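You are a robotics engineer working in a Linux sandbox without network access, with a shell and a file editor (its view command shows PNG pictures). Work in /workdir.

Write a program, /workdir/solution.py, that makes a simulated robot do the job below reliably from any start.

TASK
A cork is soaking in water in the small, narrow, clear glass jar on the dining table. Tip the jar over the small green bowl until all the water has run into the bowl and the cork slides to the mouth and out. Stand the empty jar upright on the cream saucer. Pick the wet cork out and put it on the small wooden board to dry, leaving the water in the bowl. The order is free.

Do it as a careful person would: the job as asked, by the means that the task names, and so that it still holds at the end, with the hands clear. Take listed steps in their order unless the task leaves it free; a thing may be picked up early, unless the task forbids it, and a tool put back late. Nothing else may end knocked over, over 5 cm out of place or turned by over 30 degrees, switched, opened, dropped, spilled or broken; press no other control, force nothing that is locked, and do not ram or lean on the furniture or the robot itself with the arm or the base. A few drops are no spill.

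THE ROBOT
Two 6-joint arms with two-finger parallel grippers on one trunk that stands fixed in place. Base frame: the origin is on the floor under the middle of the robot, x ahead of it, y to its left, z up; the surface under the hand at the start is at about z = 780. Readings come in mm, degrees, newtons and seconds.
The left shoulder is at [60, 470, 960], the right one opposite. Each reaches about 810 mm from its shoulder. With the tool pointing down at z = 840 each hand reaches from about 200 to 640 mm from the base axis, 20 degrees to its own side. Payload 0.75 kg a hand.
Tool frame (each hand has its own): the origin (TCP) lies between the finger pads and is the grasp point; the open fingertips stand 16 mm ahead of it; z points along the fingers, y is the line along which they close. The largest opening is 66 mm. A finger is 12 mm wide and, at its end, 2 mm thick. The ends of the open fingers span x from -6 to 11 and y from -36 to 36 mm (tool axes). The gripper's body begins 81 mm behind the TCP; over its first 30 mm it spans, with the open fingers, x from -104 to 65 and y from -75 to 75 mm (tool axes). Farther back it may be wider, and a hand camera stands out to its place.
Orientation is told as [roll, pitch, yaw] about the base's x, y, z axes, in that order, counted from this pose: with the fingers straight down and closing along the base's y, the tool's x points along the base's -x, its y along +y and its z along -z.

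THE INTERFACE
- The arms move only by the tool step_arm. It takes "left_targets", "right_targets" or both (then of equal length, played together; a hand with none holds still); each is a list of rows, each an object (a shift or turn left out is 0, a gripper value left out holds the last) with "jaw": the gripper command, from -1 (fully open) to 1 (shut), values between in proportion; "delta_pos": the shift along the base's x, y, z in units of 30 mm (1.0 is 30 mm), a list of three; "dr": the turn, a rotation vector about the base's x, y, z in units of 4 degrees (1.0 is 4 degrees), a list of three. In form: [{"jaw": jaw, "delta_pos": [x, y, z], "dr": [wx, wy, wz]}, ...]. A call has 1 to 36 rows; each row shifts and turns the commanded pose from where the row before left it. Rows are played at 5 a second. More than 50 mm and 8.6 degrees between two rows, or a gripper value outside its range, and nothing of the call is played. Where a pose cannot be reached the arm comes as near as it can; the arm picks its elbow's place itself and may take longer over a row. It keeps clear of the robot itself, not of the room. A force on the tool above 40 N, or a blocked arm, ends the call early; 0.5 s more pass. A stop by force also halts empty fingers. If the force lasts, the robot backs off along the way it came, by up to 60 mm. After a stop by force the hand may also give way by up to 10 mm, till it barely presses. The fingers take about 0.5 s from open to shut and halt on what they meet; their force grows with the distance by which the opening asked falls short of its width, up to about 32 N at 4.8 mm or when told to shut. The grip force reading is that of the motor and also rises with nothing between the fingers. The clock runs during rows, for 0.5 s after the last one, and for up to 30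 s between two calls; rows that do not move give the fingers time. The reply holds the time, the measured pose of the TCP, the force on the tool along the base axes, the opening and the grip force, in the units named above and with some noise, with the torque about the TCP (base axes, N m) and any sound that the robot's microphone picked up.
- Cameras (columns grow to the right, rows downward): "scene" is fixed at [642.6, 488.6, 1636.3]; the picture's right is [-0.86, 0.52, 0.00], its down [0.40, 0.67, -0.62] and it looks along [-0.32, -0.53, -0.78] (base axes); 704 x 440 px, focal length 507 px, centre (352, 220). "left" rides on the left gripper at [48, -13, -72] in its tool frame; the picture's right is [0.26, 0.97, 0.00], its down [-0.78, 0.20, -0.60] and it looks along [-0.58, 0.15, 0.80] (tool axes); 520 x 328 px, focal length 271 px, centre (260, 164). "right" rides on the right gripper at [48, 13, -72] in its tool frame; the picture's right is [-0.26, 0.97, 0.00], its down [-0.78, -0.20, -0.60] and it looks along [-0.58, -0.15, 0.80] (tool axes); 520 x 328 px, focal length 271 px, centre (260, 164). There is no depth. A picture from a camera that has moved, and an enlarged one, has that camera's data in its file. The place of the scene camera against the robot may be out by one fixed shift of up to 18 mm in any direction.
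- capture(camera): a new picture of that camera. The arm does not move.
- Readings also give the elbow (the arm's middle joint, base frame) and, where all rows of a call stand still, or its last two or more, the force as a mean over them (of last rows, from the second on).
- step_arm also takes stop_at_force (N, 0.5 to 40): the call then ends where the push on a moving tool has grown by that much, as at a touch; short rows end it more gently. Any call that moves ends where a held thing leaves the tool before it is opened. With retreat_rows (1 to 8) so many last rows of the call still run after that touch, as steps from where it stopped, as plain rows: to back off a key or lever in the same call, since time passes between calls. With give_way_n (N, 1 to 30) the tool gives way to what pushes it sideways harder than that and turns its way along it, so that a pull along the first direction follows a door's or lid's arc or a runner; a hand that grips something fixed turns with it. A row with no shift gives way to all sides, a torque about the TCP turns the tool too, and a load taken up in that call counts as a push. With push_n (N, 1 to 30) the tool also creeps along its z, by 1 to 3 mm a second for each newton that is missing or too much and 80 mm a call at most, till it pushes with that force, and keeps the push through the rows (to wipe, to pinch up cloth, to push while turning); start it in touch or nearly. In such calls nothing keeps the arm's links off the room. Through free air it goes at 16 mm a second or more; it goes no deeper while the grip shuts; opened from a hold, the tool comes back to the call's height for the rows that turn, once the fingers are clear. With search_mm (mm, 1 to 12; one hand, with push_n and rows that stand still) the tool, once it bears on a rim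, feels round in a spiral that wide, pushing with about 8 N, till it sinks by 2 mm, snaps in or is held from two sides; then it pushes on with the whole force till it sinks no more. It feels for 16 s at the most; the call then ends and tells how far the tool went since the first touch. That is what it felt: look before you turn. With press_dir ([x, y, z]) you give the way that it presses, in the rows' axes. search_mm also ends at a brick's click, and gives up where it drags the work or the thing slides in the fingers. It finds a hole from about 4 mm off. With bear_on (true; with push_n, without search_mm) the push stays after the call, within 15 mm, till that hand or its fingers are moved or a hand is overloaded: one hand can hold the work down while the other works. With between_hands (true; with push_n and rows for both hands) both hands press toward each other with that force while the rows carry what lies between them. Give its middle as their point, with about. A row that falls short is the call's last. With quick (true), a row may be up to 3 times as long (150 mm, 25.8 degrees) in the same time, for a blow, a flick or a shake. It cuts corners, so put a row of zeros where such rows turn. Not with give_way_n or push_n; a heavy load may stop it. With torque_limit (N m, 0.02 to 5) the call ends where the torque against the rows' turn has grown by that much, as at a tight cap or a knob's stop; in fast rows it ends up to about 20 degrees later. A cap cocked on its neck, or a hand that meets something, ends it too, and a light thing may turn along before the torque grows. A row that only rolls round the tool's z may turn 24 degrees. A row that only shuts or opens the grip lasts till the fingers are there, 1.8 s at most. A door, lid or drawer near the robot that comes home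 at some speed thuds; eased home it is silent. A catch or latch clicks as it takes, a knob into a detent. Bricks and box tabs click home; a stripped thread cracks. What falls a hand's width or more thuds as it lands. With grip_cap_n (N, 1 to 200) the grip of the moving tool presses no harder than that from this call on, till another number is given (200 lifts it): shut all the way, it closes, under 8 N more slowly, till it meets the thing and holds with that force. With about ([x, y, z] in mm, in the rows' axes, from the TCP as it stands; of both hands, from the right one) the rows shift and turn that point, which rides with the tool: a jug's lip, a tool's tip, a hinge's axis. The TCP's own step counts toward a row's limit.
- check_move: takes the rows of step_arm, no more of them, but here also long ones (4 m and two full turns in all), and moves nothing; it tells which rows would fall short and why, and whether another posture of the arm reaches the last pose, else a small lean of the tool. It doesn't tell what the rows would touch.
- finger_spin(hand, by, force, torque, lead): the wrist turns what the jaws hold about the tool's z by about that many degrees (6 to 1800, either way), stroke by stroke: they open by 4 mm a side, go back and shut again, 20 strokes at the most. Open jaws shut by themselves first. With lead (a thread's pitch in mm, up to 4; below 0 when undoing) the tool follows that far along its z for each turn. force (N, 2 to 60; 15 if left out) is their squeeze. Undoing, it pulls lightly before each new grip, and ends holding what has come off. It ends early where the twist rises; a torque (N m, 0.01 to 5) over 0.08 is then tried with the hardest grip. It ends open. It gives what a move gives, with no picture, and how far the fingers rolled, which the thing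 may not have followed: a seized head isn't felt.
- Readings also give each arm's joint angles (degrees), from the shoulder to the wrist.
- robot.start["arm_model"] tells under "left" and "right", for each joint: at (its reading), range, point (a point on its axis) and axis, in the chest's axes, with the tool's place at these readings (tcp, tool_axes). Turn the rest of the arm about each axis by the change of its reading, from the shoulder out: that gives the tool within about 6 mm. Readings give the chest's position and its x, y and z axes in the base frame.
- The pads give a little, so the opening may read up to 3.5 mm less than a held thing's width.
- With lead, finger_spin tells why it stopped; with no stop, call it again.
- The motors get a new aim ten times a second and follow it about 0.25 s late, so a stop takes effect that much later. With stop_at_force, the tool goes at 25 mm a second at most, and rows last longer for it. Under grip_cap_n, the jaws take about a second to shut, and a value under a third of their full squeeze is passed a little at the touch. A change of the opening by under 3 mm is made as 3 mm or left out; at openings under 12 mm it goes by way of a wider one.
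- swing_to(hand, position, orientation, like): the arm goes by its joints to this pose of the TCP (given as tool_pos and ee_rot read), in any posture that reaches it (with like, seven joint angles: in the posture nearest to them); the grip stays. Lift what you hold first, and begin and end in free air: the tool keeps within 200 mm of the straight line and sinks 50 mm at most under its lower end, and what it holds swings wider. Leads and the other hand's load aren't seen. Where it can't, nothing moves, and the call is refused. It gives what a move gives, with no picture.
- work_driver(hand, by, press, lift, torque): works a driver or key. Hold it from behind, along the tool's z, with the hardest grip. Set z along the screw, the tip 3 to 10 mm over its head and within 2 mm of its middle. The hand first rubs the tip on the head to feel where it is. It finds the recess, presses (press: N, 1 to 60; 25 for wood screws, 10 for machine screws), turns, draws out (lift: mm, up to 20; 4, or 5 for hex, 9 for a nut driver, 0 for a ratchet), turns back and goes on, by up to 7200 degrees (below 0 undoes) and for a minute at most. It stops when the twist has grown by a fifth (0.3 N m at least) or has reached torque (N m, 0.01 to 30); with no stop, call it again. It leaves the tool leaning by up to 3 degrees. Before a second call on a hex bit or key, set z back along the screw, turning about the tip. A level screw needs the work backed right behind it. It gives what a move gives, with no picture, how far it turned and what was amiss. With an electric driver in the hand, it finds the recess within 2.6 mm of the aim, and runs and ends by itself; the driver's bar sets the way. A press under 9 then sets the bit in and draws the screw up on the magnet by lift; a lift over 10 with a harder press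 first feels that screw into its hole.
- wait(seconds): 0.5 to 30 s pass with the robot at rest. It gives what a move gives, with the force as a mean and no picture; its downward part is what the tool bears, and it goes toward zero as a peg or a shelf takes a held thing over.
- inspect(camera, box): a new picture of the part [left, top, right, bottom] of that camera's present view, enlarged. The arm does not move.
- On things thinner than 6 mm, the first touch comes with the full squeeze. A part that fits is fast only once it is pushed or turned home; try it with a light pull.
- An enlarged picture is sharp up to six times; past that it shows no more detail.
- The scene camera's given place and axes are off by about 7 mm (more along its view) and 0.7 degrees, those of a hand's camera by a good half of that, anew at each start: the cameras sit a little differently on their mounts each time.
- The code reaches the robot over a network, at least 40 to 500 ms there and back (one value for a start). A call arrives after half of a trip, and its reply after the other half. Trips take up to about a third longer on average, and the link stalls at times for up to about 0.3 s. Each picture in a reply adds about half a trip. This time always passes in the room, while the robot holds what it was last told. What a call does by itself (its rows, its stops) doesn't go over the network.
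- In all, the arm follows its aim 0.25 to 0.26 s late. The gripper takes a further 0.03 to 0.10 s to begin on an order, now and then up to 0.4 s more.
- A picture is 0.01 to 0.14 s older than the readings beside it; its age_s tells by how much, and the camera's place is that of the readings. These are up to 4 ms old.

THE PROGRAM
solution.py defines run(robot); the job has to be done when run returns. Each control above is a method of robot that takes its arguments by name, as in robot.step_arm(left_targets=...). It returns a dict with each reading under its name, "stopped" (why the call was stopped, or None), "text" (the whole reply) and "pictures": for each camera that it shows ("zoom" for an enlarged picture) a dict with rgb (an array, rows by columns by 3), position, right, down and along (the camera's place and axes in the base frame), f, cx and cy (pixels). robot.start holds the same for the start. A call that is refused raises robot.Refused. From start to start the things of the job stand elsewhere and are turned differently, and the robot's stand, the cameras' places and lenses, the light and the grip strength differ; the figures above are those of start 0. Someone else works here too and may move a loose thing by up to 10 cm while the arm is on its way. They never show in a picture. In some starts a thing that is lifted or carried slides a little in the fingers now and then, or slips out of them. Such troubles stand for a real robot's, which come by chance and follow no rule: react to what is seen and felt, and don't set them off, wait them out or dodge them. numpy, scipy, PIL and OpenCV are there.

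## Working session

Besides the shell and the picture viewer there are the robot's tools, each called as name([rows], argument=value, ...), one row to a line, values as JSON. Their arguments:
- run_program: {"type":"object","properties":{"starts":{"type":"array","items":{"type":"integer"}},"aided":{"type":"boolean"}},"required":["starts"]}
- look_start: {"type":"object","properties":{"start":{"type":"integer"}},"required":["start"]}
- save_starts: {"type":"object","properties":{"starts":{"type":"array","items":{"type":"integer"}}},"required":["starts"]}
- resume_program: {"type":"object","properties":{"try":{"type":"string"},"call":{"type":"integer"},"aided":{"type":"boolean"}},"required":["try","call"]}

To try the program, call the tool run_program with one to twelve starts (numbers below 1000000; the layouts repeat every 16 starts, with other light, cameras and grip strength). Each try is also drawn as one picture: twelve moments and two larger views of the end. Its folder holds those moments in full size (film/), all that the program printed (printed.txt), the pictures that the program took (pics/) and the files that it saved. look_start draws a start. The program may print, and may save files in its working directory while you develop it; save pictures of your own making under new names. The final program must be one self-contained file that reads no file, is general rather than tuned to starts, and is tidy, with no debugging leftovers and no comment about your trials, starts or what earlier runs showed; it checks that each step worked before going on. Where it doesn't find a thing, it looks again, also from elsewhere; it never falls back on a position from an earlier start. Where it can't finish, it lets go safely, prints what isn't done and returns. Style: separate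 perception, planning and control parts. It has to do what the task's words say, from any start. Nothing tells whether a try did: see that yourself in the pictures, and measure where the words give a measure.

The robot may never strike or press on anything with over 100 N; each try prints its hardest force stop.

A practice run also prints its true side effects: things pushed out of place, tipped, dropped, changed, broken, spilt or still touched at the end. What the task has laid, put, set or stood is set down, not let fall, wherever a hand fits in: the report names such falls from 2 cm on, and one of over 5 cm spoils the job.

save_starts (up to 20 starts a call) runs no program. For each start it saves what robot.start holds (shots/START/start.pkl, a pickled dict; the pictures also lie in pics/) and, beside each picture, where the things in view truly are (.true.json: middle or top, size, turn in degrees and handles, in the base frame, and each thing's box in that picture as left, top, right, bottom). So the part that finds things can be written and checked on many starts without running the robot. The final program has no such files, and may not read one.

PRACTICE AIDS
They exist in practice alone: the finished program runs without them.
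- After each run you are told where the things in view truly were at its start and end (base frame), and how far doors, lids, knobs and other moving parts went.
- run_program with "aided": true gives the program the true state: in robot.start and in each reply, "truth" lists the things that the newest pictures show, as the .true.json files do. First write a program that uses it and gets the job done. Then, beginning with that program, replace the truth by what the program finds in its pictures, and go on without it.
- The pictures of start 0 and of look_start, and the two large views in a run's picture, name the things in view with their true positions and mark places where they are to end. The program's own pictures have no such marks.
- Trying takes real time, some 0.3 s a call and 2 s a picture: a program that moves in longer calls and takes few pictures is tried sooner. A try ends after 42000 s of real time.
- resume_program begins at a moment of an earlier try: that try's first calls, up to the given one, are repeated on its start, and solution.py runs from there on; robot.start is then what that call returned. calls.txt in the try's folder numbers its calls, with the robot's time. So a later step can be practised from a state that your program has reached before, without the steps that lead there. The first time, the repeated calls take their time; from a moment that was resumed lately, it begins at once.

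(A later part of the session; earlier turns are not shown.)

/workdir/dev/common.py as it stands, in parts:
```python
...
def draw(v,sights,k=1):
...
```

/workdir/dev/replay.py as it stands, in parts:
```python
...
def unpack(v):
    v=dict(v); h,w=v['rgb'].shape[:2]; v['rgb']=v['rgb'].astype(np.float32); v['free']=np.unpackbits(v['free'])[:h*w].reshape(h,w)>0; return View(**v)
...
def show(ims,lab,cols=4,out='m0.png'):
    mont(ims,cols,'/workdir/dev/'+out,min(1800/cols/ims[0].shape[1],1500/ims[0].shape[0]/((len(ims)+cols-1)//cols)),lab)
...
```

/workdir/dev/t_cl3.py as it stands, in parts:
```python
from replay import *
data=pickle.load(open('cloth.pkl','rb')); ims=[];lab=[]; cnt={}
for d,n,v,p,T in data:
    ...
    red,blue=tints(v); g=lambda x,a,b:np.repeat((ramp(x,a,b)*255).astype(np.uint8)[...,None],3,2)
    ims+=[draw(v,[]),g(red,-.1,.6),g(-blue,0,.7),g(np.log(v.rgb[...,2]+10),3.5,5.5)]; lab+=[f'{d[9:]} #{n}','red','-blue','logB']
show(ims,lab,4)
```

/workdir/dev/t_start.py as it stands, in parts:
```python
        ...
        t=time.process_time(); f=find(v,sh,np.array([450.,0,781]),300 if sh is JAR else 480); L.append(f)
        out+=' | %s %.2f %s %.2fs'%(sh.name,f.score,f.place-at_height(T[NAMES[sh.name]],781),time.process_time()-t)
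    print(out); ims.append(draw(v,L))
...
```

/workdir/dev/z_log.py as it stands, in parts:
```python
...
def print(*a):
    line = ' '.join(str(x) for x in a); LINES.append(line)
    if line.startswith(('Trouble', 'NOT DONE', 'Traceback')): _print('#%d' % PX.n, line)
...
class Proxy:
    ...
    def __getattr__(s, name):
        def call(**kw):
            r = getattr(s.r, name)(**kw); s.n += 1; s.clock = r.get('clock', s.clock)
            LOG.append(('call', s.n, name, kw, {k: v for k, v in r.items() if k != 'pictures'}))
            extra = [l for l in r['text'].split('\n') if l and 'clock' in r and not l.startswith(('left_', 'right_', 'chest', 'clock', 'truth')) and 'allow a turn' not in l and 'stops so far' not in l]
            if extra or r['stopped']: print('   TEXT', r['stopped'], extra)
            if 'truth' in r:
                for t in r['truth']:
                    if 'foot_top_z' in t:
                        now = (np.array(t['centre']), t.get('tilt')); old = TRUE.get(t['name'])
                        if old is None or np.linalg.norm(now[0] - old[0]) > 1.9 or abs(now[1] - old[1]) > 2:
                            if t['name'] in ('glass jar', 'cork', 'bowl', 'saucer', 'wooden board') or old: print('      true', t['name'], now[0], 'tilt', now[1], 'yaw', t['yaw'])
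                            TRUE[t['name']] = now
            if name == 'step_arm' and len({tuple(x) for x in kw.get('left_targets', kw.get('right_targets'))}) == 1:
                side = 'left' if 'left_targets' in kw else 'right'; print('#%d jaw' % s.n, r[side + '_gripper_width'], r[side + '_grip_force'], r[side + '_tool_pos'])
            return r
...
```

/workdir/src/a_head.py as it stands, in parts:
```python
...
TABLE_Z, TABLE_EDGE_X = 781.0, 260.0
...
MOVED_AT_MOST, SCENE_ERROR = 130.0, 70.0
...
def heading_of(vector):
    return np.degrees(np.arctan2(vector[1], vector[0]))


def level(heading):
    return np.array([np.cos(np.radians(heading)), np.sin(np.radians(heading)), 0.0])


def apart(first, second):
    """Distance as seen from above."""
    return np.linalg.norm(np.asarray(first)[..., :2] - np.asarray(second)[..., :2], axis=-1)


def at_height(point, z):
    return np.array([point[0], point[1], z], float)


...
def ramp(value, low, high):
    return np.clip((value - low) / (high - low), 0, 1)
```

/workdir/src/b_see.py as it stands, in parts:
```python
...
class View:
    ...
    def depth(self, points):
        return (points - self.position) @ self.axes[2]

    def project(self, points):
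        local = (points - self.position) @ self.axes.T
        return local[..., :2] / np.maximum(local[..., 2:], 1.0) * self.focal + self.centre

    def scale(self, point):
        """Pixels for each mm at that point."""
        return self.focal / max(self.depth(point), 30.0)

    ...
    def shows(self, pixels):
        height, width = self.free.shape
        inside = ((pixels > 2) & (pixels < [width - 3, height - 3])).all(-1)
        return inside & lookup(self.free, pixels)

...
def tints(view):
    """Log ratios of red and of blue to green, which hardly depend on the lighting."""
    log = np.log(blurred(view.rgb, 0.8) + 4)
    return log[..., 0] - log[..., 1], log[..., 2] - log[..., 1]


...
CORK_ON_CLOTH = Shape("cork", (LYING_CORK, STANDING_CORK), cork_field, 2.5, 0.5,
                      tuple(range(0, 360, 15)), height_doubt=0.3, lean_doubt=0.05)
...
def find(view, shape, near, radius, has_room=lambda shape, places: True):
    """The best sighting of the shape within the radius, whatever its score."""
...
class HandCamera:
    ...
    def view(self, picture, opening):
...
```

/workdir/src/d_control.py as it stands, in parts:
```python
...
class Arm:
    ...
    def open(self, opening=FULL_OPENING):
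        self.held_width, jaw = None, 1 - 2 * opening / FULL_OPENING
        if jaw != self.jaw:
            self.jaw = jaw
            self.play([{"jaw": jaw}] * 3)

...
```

```bash
cd /workdir/dev; cat > t_cl4.py <<'EOF'
from replay import *
data=pickle.load(open('cloth.pkl','rb'))
def opened(image,w):
    w=2*int(w/2)+1
    return cv2.morphologyEx(image, cv2.MORPH_OPEN, cv2.getStructuringElement(cv2.MORPH_ELLIPSE, (w, w)))
def f1(view,near):
    red,_=tints(view); m=ramp(red,0.19,0.29); s=view.scale(near)
    return opened(m,10*s)-opened(m,36*s)
def f2(view,near):
    red,_=tints(view); m=ramp(red,0.17,0.27); s=view.scale(near)
    return opened(m*(red<.55),10*s)-opened(m,40*s)
def f3(view,near):
    red,_=tints(view); m=ramp(red,0.19,0.29); s=view.scale(near); w=2*int(20*s)+1
    return opened(m,12*s)-cv2.morphologyEx(m,cv2.MORPH_OPEN,np.ones((w,w)))
ims=[];lab=[]; A=[]
for d,n,v,p,T in data:
    c=np.array(T['cork']['centre'],float)
    if abs(c[2]-792)>1.5: continue
    v=unpack(v); u=v.project(c)
    vis=v.shows(u[None])[0] and v.depth(c)>50
    near=at_height(p[0]-50*level(heading_of(p[1][:,0])),TABLE_Z)
    out='%s #%3d h%3.0f vis%d dn%3.0f'%(d[9:],n,p[0][2]-TABLE_Z,vis,apart(near,c))
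    for f in (f1,f2,f3):
        sh=replace(CORK_ON_CLOTH,field=f)
        t=find(v,sh,at_height(c,TABLE_Z),25) if vis else None
        s=find(v,sh,near,MOVED_AT_MOST,lambda s,pl:apart(pl,c)>40)
        out+=' | %s %.2f'%('%.2f y%3.0f'%(t.score,t.yaw%180) if t else '         ',s.score)
        if f is f2 and (s.score>.42 or t and t.score<.5): 
            ims+=[draw(v,[s]+[t]*bool(t)),np.repeat((np.clip(f(v,near),0,1)*255).astype(np.uint8)[...,None],3,2)]; lab+=[f'{d[9:]} #{n}']*2
    print(out,flush=True)
if ims: show(ims[:32],lab[:32],4)
EOF
timeout 560 python t_cl4.py
```

```text
416 # 71 h194 vis1 dn135 | 0.51 y176 0.34 | 0.51 y165 0.35 | 0.55 y175 0.42
416 # 74 h188 vis1 dn 92 | 0.64 y172 0.21 | 0.59 y171 0.24 | 0.64 y172 0.20
416 # 76 h125 vis1 dn109 | 0.68 y172 0.20 | 0.65 y171 0.20 | 0.68 y172 0.21
416 # 79 h122 vis0 dn 92 |           0.17 |           0.33 |           0.15
416 # 82 h207 vis1 dn 11 | 0.55 y175 0.42 | 0.55 y173 0.35 | 0.53 y174 0.52
416 # 84 h198 vis0 dn 85 |           0.40 |           0.43 |           0.38
416 # 86 h200 vis1 dn 75 | 0.62 y170 0.29 | 0.62 y170 0.30 | 0.60 y171 0.27
416 # 88 h201 vis1 dn 82 | 0.66 y175 0.35 | 0.67 y170 0.42 | 0.65 y175 0.36
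416 # 90 h206 vis1 dn 99 | 0.63 y167 0.43 | 0.61 y166 0.58 | 0.64 y168 0.45
416 # 92 h201 vis1 dn102 | 0.54 y175 0.36 | 0.52 y172 0.67 | 0.49 y174 0.58
416 # 94 h194 vis1 dn 96 | 0.53 y174 0.39 | 0.51 y 81 0.51 | 0.60 y174 0.41
416 # 96 h199 vis0 dn149 |           0.17 |           0.23 |           0.21
416 # 98 h200 vis0 dn 97 |           0.00 |           0.00 |           0.00
416 #100 h198 vis1 dn209 | 0.36 y151 0.63 | 0.40 y151 0.68 | 0.38 y168 0.63
416 #102 h207 vis0 dn234 |           0.49 |           0.66 |           0.50
416 #104 h192 vis0 dn220 |           0.27 |           0.36 |           0.46
416 #158 h105 vis1 dn 48 | 0.56 y174 0.48 | 0.56 y157 0.74 | 0.54 y 11 0.53
416 #206 h139 vis0 dn149 |           0.17 |           0.25 |           0.15
421 # 71 h197 vis1 dn113 | 0.63 y 87 0.21 | 0.65 y 88 0.50 | 0.65 y 88 0.34
421 # 74 h182 vis1 dn118 | 0.85 y 88 0.05 | 0.87 y 88 0.12 | 0.84 y 88 0.05
421 # 76 h126 vis0 dn137 |           0.02 |           0.05 |           0.02
421 # 79 h124 vis0 dn119 |           0.08 |           0.13 |           0.20
421 # 82 h206 vis1 dn 44 | 0.78 y 88 0.20 | 0.81 y 88 0.21 | 0.74 y 88 0.18
421 # 84 h104 vis1 dn 38 | 0.73 y 89 0.36 | 0.75 y 88 0.12 | 0.71 y 89 0.42
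421 # 87 h 54 vis1 dn 53 | 0.44 y 88 0.14 | 0.60 y 87 0.19 | 0.40 y 88 0.16
423 # 74 h190 vis0 dn155 |           0.19 |           0.40 |           0.27
423 # 77 h187 vis0 dn131 |           0.16 |           0.25 |           0.13
423 # 79 h124 vis0 dn156 |           0.07 |           0.10 |           0.06
423 # 82 h124 vis1 dn144 | 0.49 y 63 0.23 | 0.58 y 63 0.23 | 0.47 y 63 0.23
423 # 85 h208 vis1 dn 74 | 0.55 y 62 0.22 | 0.54 y 61 0.56 | 0.72 y 63 0.31
423 # 87 h194 vis0 dn150 |           0.17 |           0.26 |           0.38
423 # 89 h201 vis0 dn102 |           0.16 |           0.27 |           0.54
423 # 91 h203 vis1 dn 24 | 0.64 y 63 0.61 | 0.59 y 63 0.44 | 0.66 y 63 0.64
423 # 93 h203 vis1 dn 68 | 0.72 y 62 0.41 | 0.74 y 63 0.57 | 0.72 y 62 0.53
423 # 95 h199 vis0 dn131 |           0.29 |           0.66 |           0.47
423 # 97 h195 vis0 dn165 |           0.32 |           0.68 |           0.51
423 # 99 h194 vis0 dn248 |           0.39 |           0.28 |           0.42
423 #101 h200 vis0 dn190 |           0.07 |           0.07 |           0.02
423 #103 h206 vis1 dn144 | 0.63 y 63 0.41 | 0.60 y 63 0.52 | 0.64 y 63 0.40
423 #105 h207 vis0 dn252 |           0.57 |           0.58 |           0.37
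423 #107 h187 vis0 dn287 |           0.48 |           0.61 |           0.53
423 #119 h138 vis0 dn229 |           0.30 |           0.29 |           0.19
423 #237 h139 vis0 dn210 |           0.13 |           0.18 |           0.16
424 # 74 h196 vis1 dn147 | 0.60 y 81 0.17 | 0.68 y 80 0.38 | 0.56 y 81 0.36
424 # 77 h183 vis1 dn 62 | 0.45 y 72 0.24 | 0.48 y 73 0.22 | 0.42 y 71 0.43
424 # 79 h120 vis1 dn 69 | 0.47 y 74 0.46 | 0.49 y 75 0.43 | 0.45 y 74 0.54
424 # 82 h126 vis1 dn 43 | 0.05 y143 0.22 | 0.10 y154 0.25 | 0.00 y  0 0.47
424 # 85 h204 vis1 dn 37 | 0.50 y 73 0.19 | 0.54 y 74 0.18 | 0.45 y 72 0.31
424 # 87 h102 vis1 dn 25 | 0.54 y 77 0.19 | 0.64 y 76 0.22 | 0.53 y 76 0.63
424 # 90 h 55 vis1 dn 44 | 0.50 y 77 0.31 | 0.66 y 76 0.32 | 0.45 y 77 0.31
```

View /workdir/dev/m0.png

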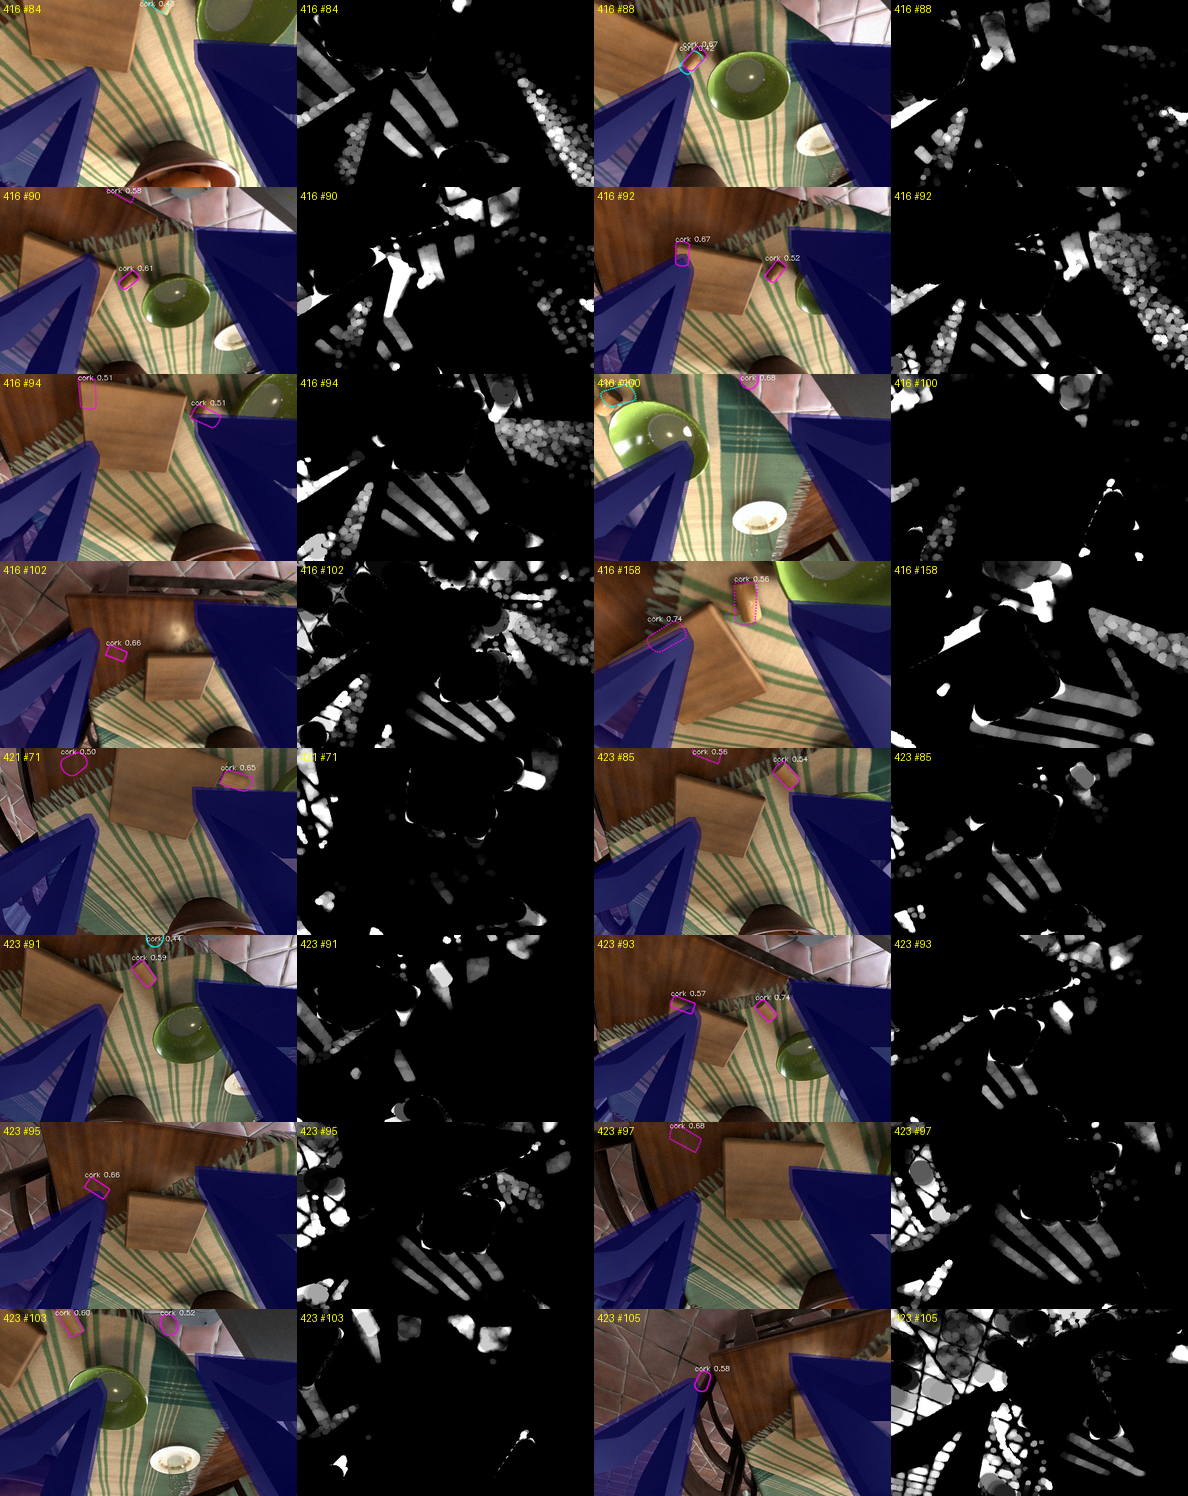

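```bash
cd /workdir/dev; cat > t_cl4.py <<'EOF'
from replay import *
data=pickle.load(open('cloth.pkl','rb'))
def opened(image,w):
    w=2*int(w/2)+1
    return cv2.morphologyEx(image, cv2.MORPH_OPEN, cv2.getStructuringElement(cv2.MORPH_ELLIPSE, (w, w)))
def mk(lo,hi,small,big):
    def f(view,near):
        m=ramp(tints(view)[0],lo,hi); s=view.scale(near)
        return np.maximum((opened(m,small*s) if small else m)-opened(np.maximum(m,~view.free),big*s),0)
    return f
FS=[mk(.19,.29,10,40),mk(.19,.29,0,40),mk(.2,.31,0,48),mk(.17,.29,14,48)]
ims=[];lab=[]; A=[]
for d,n,v,p,T in data:
    c=np.array(T['cork']['centre'],float)
    if abs(c[2]-792)>1.5: continue
    v=unpack(v); u=v.project(c)
    vis=v.shows(u[None])[0] and v.depth(c)>50
    near=at_height(p[0]-50*level(heading_of(p[1][:,0])),TABLE_Z)
    out='%s #%3d h%3.0f vis%d dn%3.0f'%(d[9:],n,p[0][2]-TABLE_Z,vis,apart(near,c)); row=[]
    for f in FS:
        sh=replace(CORK_ON_CLOTH,field=f)
        t=find(v,sh,at_height(c,TABLE_Z),25) if vis else None
        s=find(v,sh,near,MOVED_AT_MOST,lambda s,pl:(apart(pl,c)>45)&(pl[:,0]>272)&(apart(pl,T['wooden board']['centre'])>83)&(apart(pl,T['bowl']['centre'])>78))
        out+=' | %s %.2f'%('%.2f y%3.0f'%(t.score,t.yaw%180) if t else '         ',s.score); row+=[t.score if t else np.nan,s.score]
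        if f is FS[1] and (s.score>.42 or t and t.score<.5): 
            ims+=[draw(v,[s]+[t]*bool(t)),np.repeat((np.clip(f(v,near),0,1)*255).astype(np.uint8)[...,None],3,2)]; lab+=[f'{d[9:]} #{n}']*2
    print(out,flush=True); A.append(row)
np.set_printoptions(precision=2); print(np.nanpercentile(A,[10,50,90,100],axis=0))
if ims: show(ims[:32],lab[:32],4)
EOF
timeout 580 python t_cl4.py
```

```text
416 # 71 h194 vis1 dn135 | 0.52 y176 0.25 | 0.47 y165 0.44 | 0.49 y177 0.43 | 0.53 y175 0.27
416 # 74 h188 vis1 dn 92 | 0.64 y172 0.19 | 0.61 y172 0.18 | 0.64 y172 0.17 | 0.61 y171 0.17
416 # 76 h125 vis1 dn109 | 0.68 y172 0.11 | 0.66 y171 0.11 | 0.66 y172 0.10 | 0.63 y172 0.10
416 # 79 h122 vis0 dn 92 |           0.09 |           0.32 |           0.29 |           0.11
416 # 82 h207 vis1 dn 11 | 0.55 y175 0.42 | 0.54 y174 0.49 | 0.52 y175 0.49 | 0.52 y173 0.42
416 # 84 h198 vis0 dn 85 |           0.14 |           0.26 |           0.20 |           0.15
416 # 86 h200 vis1 dn 75 | 0.62 y170 0.19 | 0.63 y171 0.16 | 0.63 y171 0.14 | 0.53 y172 0.16
416 # 88 h201 vis1 dn 82 | 0.65 y175 0.36 | 0.67 y175 0.42 | 0.68 y174 0.45 | 0.69 y169 0.36
416 # 90 h206 vis1 dn 99 | 0.65 y168 0.44 | 0.64 y173 0.50 | 0.63 y176 0.50 | 0.60 y167 0.39
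416 # 92 h201 vis1 dn102 | 0.55 y175 0.31 | 0.61 y173 0.47 | 0.64 y175 0.46 | 0.52 y173 0.63
416 # 94 h194 vis1 dn 96 | 0.55 y174 0.47 | 0.48 y175 0.49 | 0.60 y177 0.48 | 0.57 y175 0.31
416 # 96 h199 vis0 dn149 |           0.19 |           0.29 |           0.23 |           0.22
416 # 98 h200 vis0 dn 97 |           0.00 |           0.00 |           0.00 |           0.00
416 #100 h198 vis1 dn209 | 0.37 y152 0.41 | 0.41 y151 0.48 | 0.39 y152 0.43 | 0.36 y167 0.36
416 #102 h207 vis0 dn234 |           0.24 |           0.44 |           0.42 |           0.27
416 #104 h192 vis0 dn220 |           0.29 |           0.55 |           0.54 |           0.25
416 #158 h105 vis1 dn 48 | 0.55 y174 0.20 | 0.58 y174 0.38 | 0.47 y174 0.38 | 0.52 y  2 0.24
416 #206 h139 vis0 dn149 |           0.17 |           0.26 |           0.22 |           0.19
421 # 71 h197 vis1 dn113 | 0.63 y 87 0.23 | 0.67 y 87 0.48 | 0.60 y 86 0.51 | 0.63 y 88 0.18
421 # 74 h182 vis1 dn118 | 0.85 y 88 0.03 | 0.86 y 87 0.03 | 0.81 y 87 0.03 | 0.82 y 88 0.08
421 # 76 h126 vis0 dn137 |           0.00 |           -0.00 |           0.00 |           0.03
421 # 79 h124 vis0 dn119 |           0.17 |           0.13 |           0.26 |           0.21
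421 # 82 h206 vis1 dn 44 | 0.80 y 88 0.18 | 0.82 y 88 0.19 | 0.71 y 89 0.19 | 0.73 y 87 0.20
421 # 84 h104 vis1 dn 38 | 0.73 y 89 0.15 | 0.84 y 88 0.42 | 0.75 y 86 0.42 | 0.71 y 88 0.18
421 # 87 h 54 vis1 dn 53 | 0.44 y 88 0.07 | 0.61 y 88 0.23 | 0.48 y 88 0.20 | 0.43 y 87 0.08
423 # 74 h190 vis0 dn155 |           0.23 |           0.53 |           0.55 |           0.28
423 # 77 h187 vis0 dn131 |           0.14 |           0.21 |           0.15 |           0.13
423 # 79 h124 vis0 dn156 |           0.07 |           0.09 |           0.06 |           0.07
423 # 82 h124 vis1 dn144 | 0.49 y 63 0.04 | 0.41 y 64 0.13 | 0.39 y 64 0.09 | 0.46 y 63 0.12
423 # 85 h208 vis1 dn 74 | 0.65 y 63 0.24 | 0.61 y 63 0.41 | 0.67 y 63 0.39 | 0.69 y 63 0.26
423 # 87 h194 vis0 dn150 |           0.22 |           0.29 |           0.28 |           0.20
423 # 89 h201 vis0 dn102 |           0.16 |           0.20 |           0.26 |           0.27
423 # 91 h203 vis1 dn 24 | 0.66 y 63 0.63 | 0.60 y 63 0.45 | 0.56 y 63 0.47 | 0.62 y 63 0.63
423 # 93 h203 vis1 dn 68 | 0.74 y 62 0.44 | 0.73 y 62 0.50 | 0.69 y 63 0.47 | 0.69 y 63 0.42
423 # 95 h199 vis0 dn131 |           0.28 |           0.29 |           0.28 |           0.38
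423 # 97 h195 vis0 dn165 |           0.33 |           0.47 |           0.49 |           0.43
423 # 99 h194 vis0 dn248 |           0.40 |           0.36 |           0.44 |           0.31
423 #101 h200 vis0 dn190 |           0.06 |           0.11 |           0.08 |           0.10
423 #103 h206 vis1 dn144 | 0.63 y 63 0.22 | 0.59 y 63 0.25 | 0.58 y 63 0.26 | 0.59 y 63 0.13
423 #105 h207 vis0 dn252 |           0.14 |           0.15 |           0.26 |           0.27
423 #107 h187 vis0 dn287 |           0.49 |           0.55 |           0.36 |           0.49
423 #119 h138 vis0 dn229 |           0.30 |           0.49 |           0.49 |           0.19
423 #237 h139 vis0 dn210 |           0.13 |           0.20 |           0.15 |           0.14
424 # 74 h196 vis1 dn147 | 0.60 y 81 0.24 | 0.65 y 81 0.51 | 0.56 y 82 0.50 | 0.55 y 81 0.30
424 # 77 h183 vis1 dn 62 | 0.45 y 72 0.21 | 0.55 y 72 0.19 | 0.50 y 72 0.31 | 0.36 y 72 0.22
424 # 79 h120 vis1 dn 69 | 0.47 y 74 0.56 | 0.59 y 73 0.56 | 0.56 y 73 0.64 | 0.42 y 75 0.37
424 # 82 h126 vis1 dn 43 | 0.01 y180 0.05 | 0.00 y150 0.06 | -0.00 y147 0.06 | 0.01 y150 0.07
424 # 85 h204 vis1 dn 37 | 0.50 y 73 0.20 | 0.57 y 74 0.21 | 0.53 y 73 0.22 | 0.41 y 71 0.20
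424 # 87 h102 vis1 dn 25 | 0.54 y 77 0.19 | 0.69 y 76 0.17 | 0.59 y 77 0.32 | 0.53 y 76 0.27
424 # 90 h 55 vis1 dn 44 | 0.50 y 77 0.31 | 0.68 y 77 0.34 | 0.57 y 77 0.33 | 0.49 y 76 0.30
[[0.44 0.06 0.45 0.11 0.45 0.08 0.4  0.08]
 [0.58 0.2  0.61 0.29 0.58 0.3  0.54 0.22]
 [0.73 0.44 0.76 0.5  0.7  0.5  0.7  0.42]
 [0.85 0.63 0.86 0.56 0.81 0.64 0.82 0.63]]
```

```bash
cd /workdir/runs; cut -c1-190 016_start425/log.txt | head -120
```

```text
      true glass jar [420.0, 120.0, 828.0]
      true bowl [504.0, -34.0, 812.0]
      true saucer [420.0, 280.0, 789.0]
      true cork [420.0, 120.0, 810.0]
      true wooden board [420.0, -230.0, 791.0]
#0   find bowl 0.80 b0 [514.3 -47.7 781. ] yaw 11 lean [0. 0.] moved [214.3 -47.7   0. ] 0.31s
#0   find bread bowl 0.91 b0 [769.1   8.7 781. ] yaw -0 lean [0. 0.] moved [254.8  56.5   0. ] 0.06s
#0   find saucer 1.00 b0 [425.7 274.5 781.1] yaw -0 lean [0. 0.] moved [125.7 274.5   0.1] 0.11s
#0   find board 0.40 b0 [ 433.7 -250.7  781. ] yaw 0 lean [0. 0.] moved [ 133.7 -250.7   -0. ] 0.59s
#1 r t=4.8 n=12 [ 412.1 -395.2 1041. ] err [-3.9 -2.5  0.3] dq [-0.8 -0.  -0.   1.   1.2 -0.7] way -+-+-- F [-9.0, -1.4, -2.1] w 66.1
#3 l t=9.9 n=1 [514.3 -47.7 996. ] err [-0.4  0.5 -0.3] dq [-0.   0.1 -0.3  0.7 -0.6 -0.5] way +++-++ F [3.5, -4.7, 6.9] w 66.1
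#4   find bowl 0.87 b0 [502.1 -42.9 782.5] yaw -5 lean [0. 0.] moved [-12.3   4.9   1.5] 0.12s
#5 l t=14.0 n=7 [ 457.7  118.2 1026. ] err [-0.6 -1.  -1. ] dq [ 0.   0.   0.2 -0.3  0.5  0.5] way --+-++ F [10.7, -16.4, -0.7] w 66.1
#6   find jar 0.97 b0 [419.9 108.  779.7] yaw -1 lean [-0.3 -0.6] moved [-37.9 -10.2  -1.3] 0.18s
#7 l t=16.8 n=4 [419.9 108.  949.7] err [0.7 0.8 4.5] dq [ 0.1 -0.4 -0.2  0.7 -0.7 -0.6] way +++-++ F [1.9, -2.1, 6.3] w 66.1
#8   find jar 0.85 b0 [417.8 110.1 784.8] yaw 1 lean [-0.1  0.3] moved [-2.1  2.1  5. ] 0.19s
#9 l t=19.1 n=2 [417.8 110.1 909.8] err [-0.7 -2.5 -1.3] dq [ 0.1  0.3 -0.1 -1.2  0.3  0.8] way +++--+ F [1.0, -2.2, 5.9] w 66.1
#10   find jar 0.84 b0 [417.3 110.6 785.2] yaw 3 lean [ 0.8 -0. ] moved [-0.4  0.5  0.5] 0.25s
#11 l t=21.1 n=1 [417.3 110.6 905.5] err [-1.3 -0.6 -1.2] dq [ 0.  -0.   0.1 -0.   0.4  0.1] way +++--+ F [0.1, -0.9, 4.6] w 66.1
#12 l t=23.5 n=7 [417.3 110.6 850.2] err [ 0.2  0.9 -0.6] dq [-0.   0.   0.   0.3 -0.1 -0.3] way +++--+ F [-0.5, 2.8, 5.1] w 66.1
      true cork [420. 120. 809.] tilt 37 yaw -87.0
#13 jaw 47.0 25.7 [417.7, 111.9, 849.4]
      true glass jar [418. 122. 828.] tilt 0 yaw -90.0
      true cork [418. 123. 809.] tilt 36 yaw -60.0
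#14 l t=26.5 n=2 [417.7 111.9 879.4] err [ 0.3  2.9 -0.8] dq [-0.2 -0.1  0.3  0.2 -0.  -0.1] way +--++- F [-0.9, 1.3, -8.7] w 47.5
      true glass jar [415.  62. 847.] tilt 0 yaw -65.0
      true cork [415.  62. 828.] tilt 37 yaw -34.0
#15 l t=29.2 n=8 [415.9  57.1 901. ] err [-0.9 -0.5 -2.6] dq [ 0.1  0.3 -0.1  0.2 -0.  -0.1] way ++-+-- F [-6.5, 16.8, 0.4] w 47.3
#16   find bowl 0.85 b0 [505.2 -45.8 792.2] yaw 108 lean [-0.1  0. ] moved [ 3.1 -2.9  9.6] 0.11s
      true glass jar [437.  76. 847.] tilt 0 yaw -75.0
      true cork [437.  76. 827.] tilt 37 yaw -43.0
#17 l t=31.6 n=4 [437.6  67.6 901. ] err [ 0.2  1.4 -3.7] dq [-0.   0.4 -0.1  0.3 -0.3 -0.3] way --+-+- F [8.9, -17.7, -7.7] w 47.3
      true glass jar [566.  -5. 938.] tilt 111 yaw 74.0
      true cork [575.   4. 932.] tilt 112 yaw -74.0
#18 jaw 47.3 25.8 [524.2, -34.9, 921.9]
      true glass jar [552. -43. 965.] tilt 129 yaw 67.0
      true cork [511. -23. 797.] tilt 90 yaw -81.0
#19 l t=44.0 n=53 [509.4 -46.  934.3] err [ 1.8 -0.9  1.3] dq [-0.2  0.1 -0.6  0.5  0.5  0. ] way +++--- F [2.4, -3.0, 3.9] w 47.3
      true glass jar [443.  77. 849.] tilt 9 yaw -76.0
#20 l t=51.8 n=30 [437.6  67.6 907. ] err [-1.2  2.6 -0.7] dq [ 0.1 -0.2  0.6 -0.4 -0.3 -0.1] way +-+-++ F [7.5, -15.6, -7.5] w 47.3
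   TEXT stopped in row 7 (left hand): the held thing left the tool; the commanded pose is now the measured one ['stopped in row 7 (left hand): the held thing left the tool; the commanded pos
      true glass jar [450. 124. 828.] tilt 0 yaw -56.0
#22 jaw 0.0 20.4 [430.3, 150.7, 906.8]
#22 l t=56.1 n=14 [413.4 279.4 896. ] err [  16.9 -128.7   10.8] dq [ 13.7  13.1 -23.5  28.   -6.4 -21.4] way --+-++ F [-0.9, 3.8, 1.1] w 0.0
Trouble: the left hand lost its hold.
#23 jaw 65.9 0.0 [429.8, 151.0, 906.0]
#24 l t=59.5 n=3 [429.8 151.  951. ] err [ 2.2 -2.4 12.9] dq [-0.1 -1.1 -0.5 -0.4  0.2  0.4] way ---+-- F [1.7, 0.3, -10.3] w 65.9
#25 l t=60.7 n=1 [432.  148.6 976. ] err [-0.3  0.4  0.7] dq [ 0.1 -0.1  0.1 -0.  -0.2  0. ] way ---+-- F [1.2, 1.6, -10.0] w 65.9
#26 l t=62.5 n=3 [ 430.3  150.7 1026. ] err [ 0.1 -0.6 -0.4] dq [-0.   0.1 -0.3  0.8 -0.1 -0.8] way ---++- F [-0.4, -1.5, -8.2] w 65.9
#27   find jar 0.93 b0 [448.2 117.3 787. ] yaw 3 lean [1.1 0.6] moved [ 17.9 -33.4   6. ] 0.25s
#28 l t=65.0 n=3 [448.2 117.3 957. ] err [ 0.3  2.9 -2. ] dq [-0.4 -0.2  0.7 -1.   0.7  0.8] way ++--++ F [-9.1, 10.9, 2.6] w 65.9
#29   find jar 0.89 b0 [447.2 115.7 786.8] yaw -2 lean [0.9 0.6] moved [-1.  -1.6 -0.2] 0.26s
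#30 l t=67.0 n=2 [447.2 115.7 911.8] err [-0.1 -3.8  2.6] dq [ 0.2  0.  -0.5  0.   0.2  0.3] way +++--+ F [2.3, -1.8, 4.8] w 65.9
#31   find jar 0.83 b0 [446.9 115.3 787. ] yaw 0 lean [1.1 0.5] moved [-0.3 -0.4  0.2] 0.17s
#32 l t=68.9 n=1 [446.9 115.3 911.4] err [-0.7 -0.7 -0.4] dq [ 0.1  0.1  0.  -0.1 -0.1 -0. ] way -++--- F [2.4, -1.7, 4.5] w 65.9
#33 l t=71.2 n=7 [446.9 115.3 852. ] err [-0.5  0.5  2.2] dq [-0.  -0.4  0.3 -0.4  0.   0.2] way -++--+ F [2.7, -2.5, 5.2] w 65.9
#34 jaw 48.1 25.9 [446.7, 116.5, 854.2]
      true glass jar [449. 126. 857.] tilt 0 yaw -56.0
#35 l t=74.2 n=2 [446.7 116.5 884.2] err [-1.   2.1 -1.2] dq [-0.  -0.1  0.5 -0.5 -0.1  0.2] way ---++- F [0.5, -3.5, -11.2] w 48.1
      true glass jar [415. 283. 876.] tilt 0 yaw -42.0
#36 l t=77.3 n=11 [413.4 279.4 896. ] err [ 0.2 -2.8  5.9] dq [ 0.4 -0.8 -0.3  1.1  0.1 -1.2] way --+--+ F [11.7, -10.2, -9.0] w 48.1
#37   find saucer 0.89 b0 [419.9 273.2 785. ] yaw 2 lean [2. 0.] moved [ 6.5 -6.1  4. ] 0.06s
#38   share cork_field 0.032
#39   find saucer 0.90 b0 [419.9 273.6 784.8] yaw 1 lean [ 2.2 -0. ] moved [0.  0.3 3.8] 0.06s
      true glass jar [419. 282. 867.] tilt 1 yaw -42.0
#40 l t=79.8 n=1 [419.9 273.6 894.8] err [-1.5  1.  -2.2] dq [ 0.3  0.2  0.2  0.6 -0.5 -0.2] way -+--++ F [-12.3, 6.0, 2.7] w 48.1
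#41   find saucer 0.87 b0 [419.8 272.  784.9] yaw -0 lean [1.6 0.2] moved [-0.1 -1.6  0.1] 0.04s
      true glass jar [422. 279. 865.] tilt 0 yaw -42.0
#42 l t=81.4 n=1 [419.8 272.  889.6] err [0.6 0.3 1.5] dq [-0.2 -0.3  0.1 -0.7  0.2  0.6] way -+--++ F [-9.7, 5.1, 4.0] w 48.1
      true glass jar [420. 279. 848.] tilt 1 yaw -39.0
#43 l t=83.0 n=3 [419.8 272.  872.9] err [ 0.1 -0.9  0.1] dq [ 0.1 -0.  -0.3  0.8  0.2 -0.6] way +++--+ F [3.5, -1.1, 5.0] w 47.3
      true glass jar [420. 279. 843.] tilt 1 yaw -40.0
#44 l t=84.4 n=2 [419.8 272.  868.9] err [-0.1 -1.2 -1. ] dq [ 0.1  0.2 -0.2  0.4  0.3 -0.3] way -++--+ F [1.2, -1.9, 6.7] w 47.3
      true glass jar [421. 279. 838.] tilt 1 yaw -40.0
#45 l t=85.7 n=2 [419.8 272.  864.9] err [ 0.8 -0.9 -1.2] dq [-0.2  0.3 -0.2 -0.5  0.3  0.2] way -++--+ F [1.9, -2.8, 7.2] w 47.3
      true glass jar [421. 279. 835.] tilt 1 yaw -40.0
#46 l t=87.1 n=2 [419.8 272.  860.9] err [ 0.5 -0.6 -0.5] dq [-0.1  0.  -0.2  0.1  0.5 -0.4] way +++--+ F [2.3, -1.8, 6.9] w 47.3
      true glass jar [421. 279. 833.] tilt 1 yaw -40.0
#47 l t=88.4 n=2 [419.8 272.  856.9] err [ 1.1 -0.7  1.7] dq [-0.1 -0.2 -0.2  0.3  0.4 -0.5] way +++--+ F [-2.5, 1.0, 8.9] w 47.3
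      true saucer [422. 279. 789.] tilt 0 yaw -89.0
#48 l t=89.8 n=2 [419.8 272.  852.9] err [ 2.4 -0.9  5.2] dq [-0.1 -0.6 -0.3  0.1  0.1 -0.3] way +++--+ F [-1.6, 1.4, 11.7] w 47.2
      true glass jar [420. 280. 835.] tilt 1 yaw -39.0
#49 l t=91.0 n=1 [419.8 272.  858.1] err [0.9 0.8 2.5] dq [-0.1 -0.5 -0.2  1.1  0.4 -1.4] way +-+++- F [8.3, -7.1, -13.1] w 47.2
      true glass jar [419. 282. 833.] tilt 0 yaw -39.0
#50 jaw 66.1 0.1 [420.7, 272.6, 861.3]
#51 l t=94.5 n=5 [384.2 278.1 902.1] err [5.3 0.  4.6] dq [-0.6 -0.1 -0.7 -0.3  0.1 -0.2] way +-+++- F [10.5, -9.4, -8.2] w 66.1
#52 l t=96.1 n=3 [389.5 278.1 951. ] err [ 0.6 -0.1 -1.2] dq [ 0.   0.3 -0.3  0.7 -0.2 -0.6] way +--++- F [0.3, 0.0, -10.3] w 66.1
#53   find saucer 0.99 b0 [421.  275.4 786.6] yaw 0 lean [2.2 0.4] moved [1.1 3.4 5.6] 0.05s
#53   find jar 0.92 b0 [416.1 274.5 792.4] yaw -1 lean [1.4 2. ] moved [-3.8  2.6  2.5] 0.12s
#54 l t=98.1 n=3 [390.1 278.  996. ] err [-0.9 -2.7 -2.1] dq [ 0.4  0.5 -0.2  0.4 -0.2 -0.1] way +--+-- F [2.1, 0.5, -10.0] w 66.1
#55 l t=100.4 n=6 [ 490.4  378.5 1046. ] err [-1.1 -0.5 -3. ] dq [ 0.4  0.3  0.3 -0.7 -0.4  0.7] way -+-+-- F [-13.4, 7.2, -4.2] w 66.1
#56 r t=102.6 n=6 [ 377.2 -273.3  971. ] err [-3.7  0.6  3.6] dq [ 0.3 -0.9  0.4  0.2  0.2  0.1] way +++--+ F [1.7, 0.0, 6.4] w 66.1
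#57   find board 0.78 b0 [ 417.9 -228.4  783. ] yaw 91 lean [-0.6  1.2] moved [-3.5 17.4  2. ] 0.37s
#58   find cork 0.27 b0 [ 361.2 -244.6  801. ] yaw 270 lean [-0. -0.] moved [-56.6 -16.1  -0. ] 0.52s
#59 r t=107.0 n=6 [ 430.7 -116.8  971. ] err [-0.8  3.5 -6.9] dq [ 0.3  1.  -0.2  0.  -0.2 -0. ] way ++---- F [-12.2, -11.7, -2.5] w 66.1
#60   find bowl 0.76 b0 [508.  -29.3 782.8] yaw 14 lean [-0. -0.] moved [ 2.8 16.5  1.8] 0.09s
#61 r t=109.4 n=3 [460.5 -76.  907.8] err [-2.4 -1.4 -1.9] dq [ 0.  -0.4  1.1  0.1 -0.7 -0.1] way ++---- F [-13.2, -13.2, -0.1] w 66.1
#62   find bowl 0.75 b0 [505.8 -28.  784.3] yaw 11 lean [-0.  -0.1] moved [-2.2  1.3  1.5] 0.14s
#63   find cork 0.91 b0 [511.2 -18.4 790.6] yaw 11 lean [-0.  0.] moved [5.4 9.6 4.6] 0.57s
#64 r t=113.8 n=7 [466.3 -49.1 889. ] err [ 0.5 -0.2 -1.4] dq [ 0.2 -0.3  1.1 -0.8 -1.6  0.4] way ++---+ F [-14.1, -15.8, -1.8] w 66.1
#65   find cork 0.92 b0 [509.  -18.6 789.8] yaw 191 lean [-0.  0.] moved [-2.2 -0.3  3.8] 0.60s
#66 jaw 40.0 0.0 [466.7, -48.7, 887.8]
#67 r t=118.0 n=2 [493.8 -33.9 842. ] err [-2.9 -0.9 -3.1] dq [ 0.1 -0.3  1.2  0.1 -0.7  0.2] way -+-++- F [-15.9, -14.4, 2.7] w 40.0
#68   find cork 0.88 b0 [508.9 -19.4 789.1] yaw 10 lean [-0.  0.] moved [-0.  -0.8  3.1] 0.25s
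#69 r t=119.9 n=1 [498.1 -30.  838.9] err [-0.2 -0.1  2. ] dq [ 0.  -0.3  0.2 -0.1 -0.1 -0.1] way -+--++ F [-17.0, -17.6, 0.7] w 40.0
#70 r t=121.2 n=2 [501.6 -26.4 825.8] err [-1.2 -1.8 -0.3] dq [-0.  -0.3  0.5 -0.1  0.1 -0.1] way -+-+-+ F [-16.1, -16.2, 3.4] w 40.0
#71 r t=122.6 n=2 [502.7 -25.3 821.8] err [-1.1 -1.9 -0.1] dq [-0.  -0.4  0.7 -0.1 -0.1 -0.1] way -+-+-+ F [-15.0, -15.0, 2.2] w 40.0
#72 r t=124.0 n=2 [503.8 -24.2 817.8] err [-0.8 -2.3 -1.5] dq [-0.1 -0.2  0.7 -0.  -0.2 -0.1] way -+-+-+ F [-17.7, -15.1, 2.5] w 40.0
#73 jaw 29.0 0.1 [503.5, -26.6, 816.4]
#74 r t=126.9 n=2 [504.9 -23.1 813.8] err [-0.6 -2.7 -0.8] dq [-0.1 -0.3  0.7 -0.2 -0.1 -0.1] way -+-+-+ F [-17.4, -15.7, 2.4] w 29.0
#75 r t=128.3 n=2 [506.  -22.  809.8] err [-1.1 -3.2 -2.5] dq [-0.1 -0.3  0.9 -0.2 -0.3 -0.1] way -+-+-+ F [-16.3, -15.3, 3.5] w 29.0
      true cork [514. -25. 797.] tilt 90 yaw -81.0
#76 jaw 21.6 15.3 [506.2, -24.1, 807.2]
      true cork [516. -27. 870.] tilt 89 yaw -80.0
#77 r t=132.1 n=5 [506.2 -24.1 886. ] err [ 1.5 -2.7 -4.8] dq [-0.3  0.3  0.3  0.1 -0.2 -0.3] way ---+++ F [-2.0, -1.5, -8.3] w 21.6
FORCED DROP at row 19 of 25
      true cork [ 367. -219.  886.] tilt 90 yaw -80.0
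#78 jaw 21.4 14.5 [360.2, -218.7, 898.0]
      true cork [ 366. -220.  812.] tilt 90 yaw -80.0
#79 jaw 32.6 0.0 [359.0, -219.9, 897.9]
```

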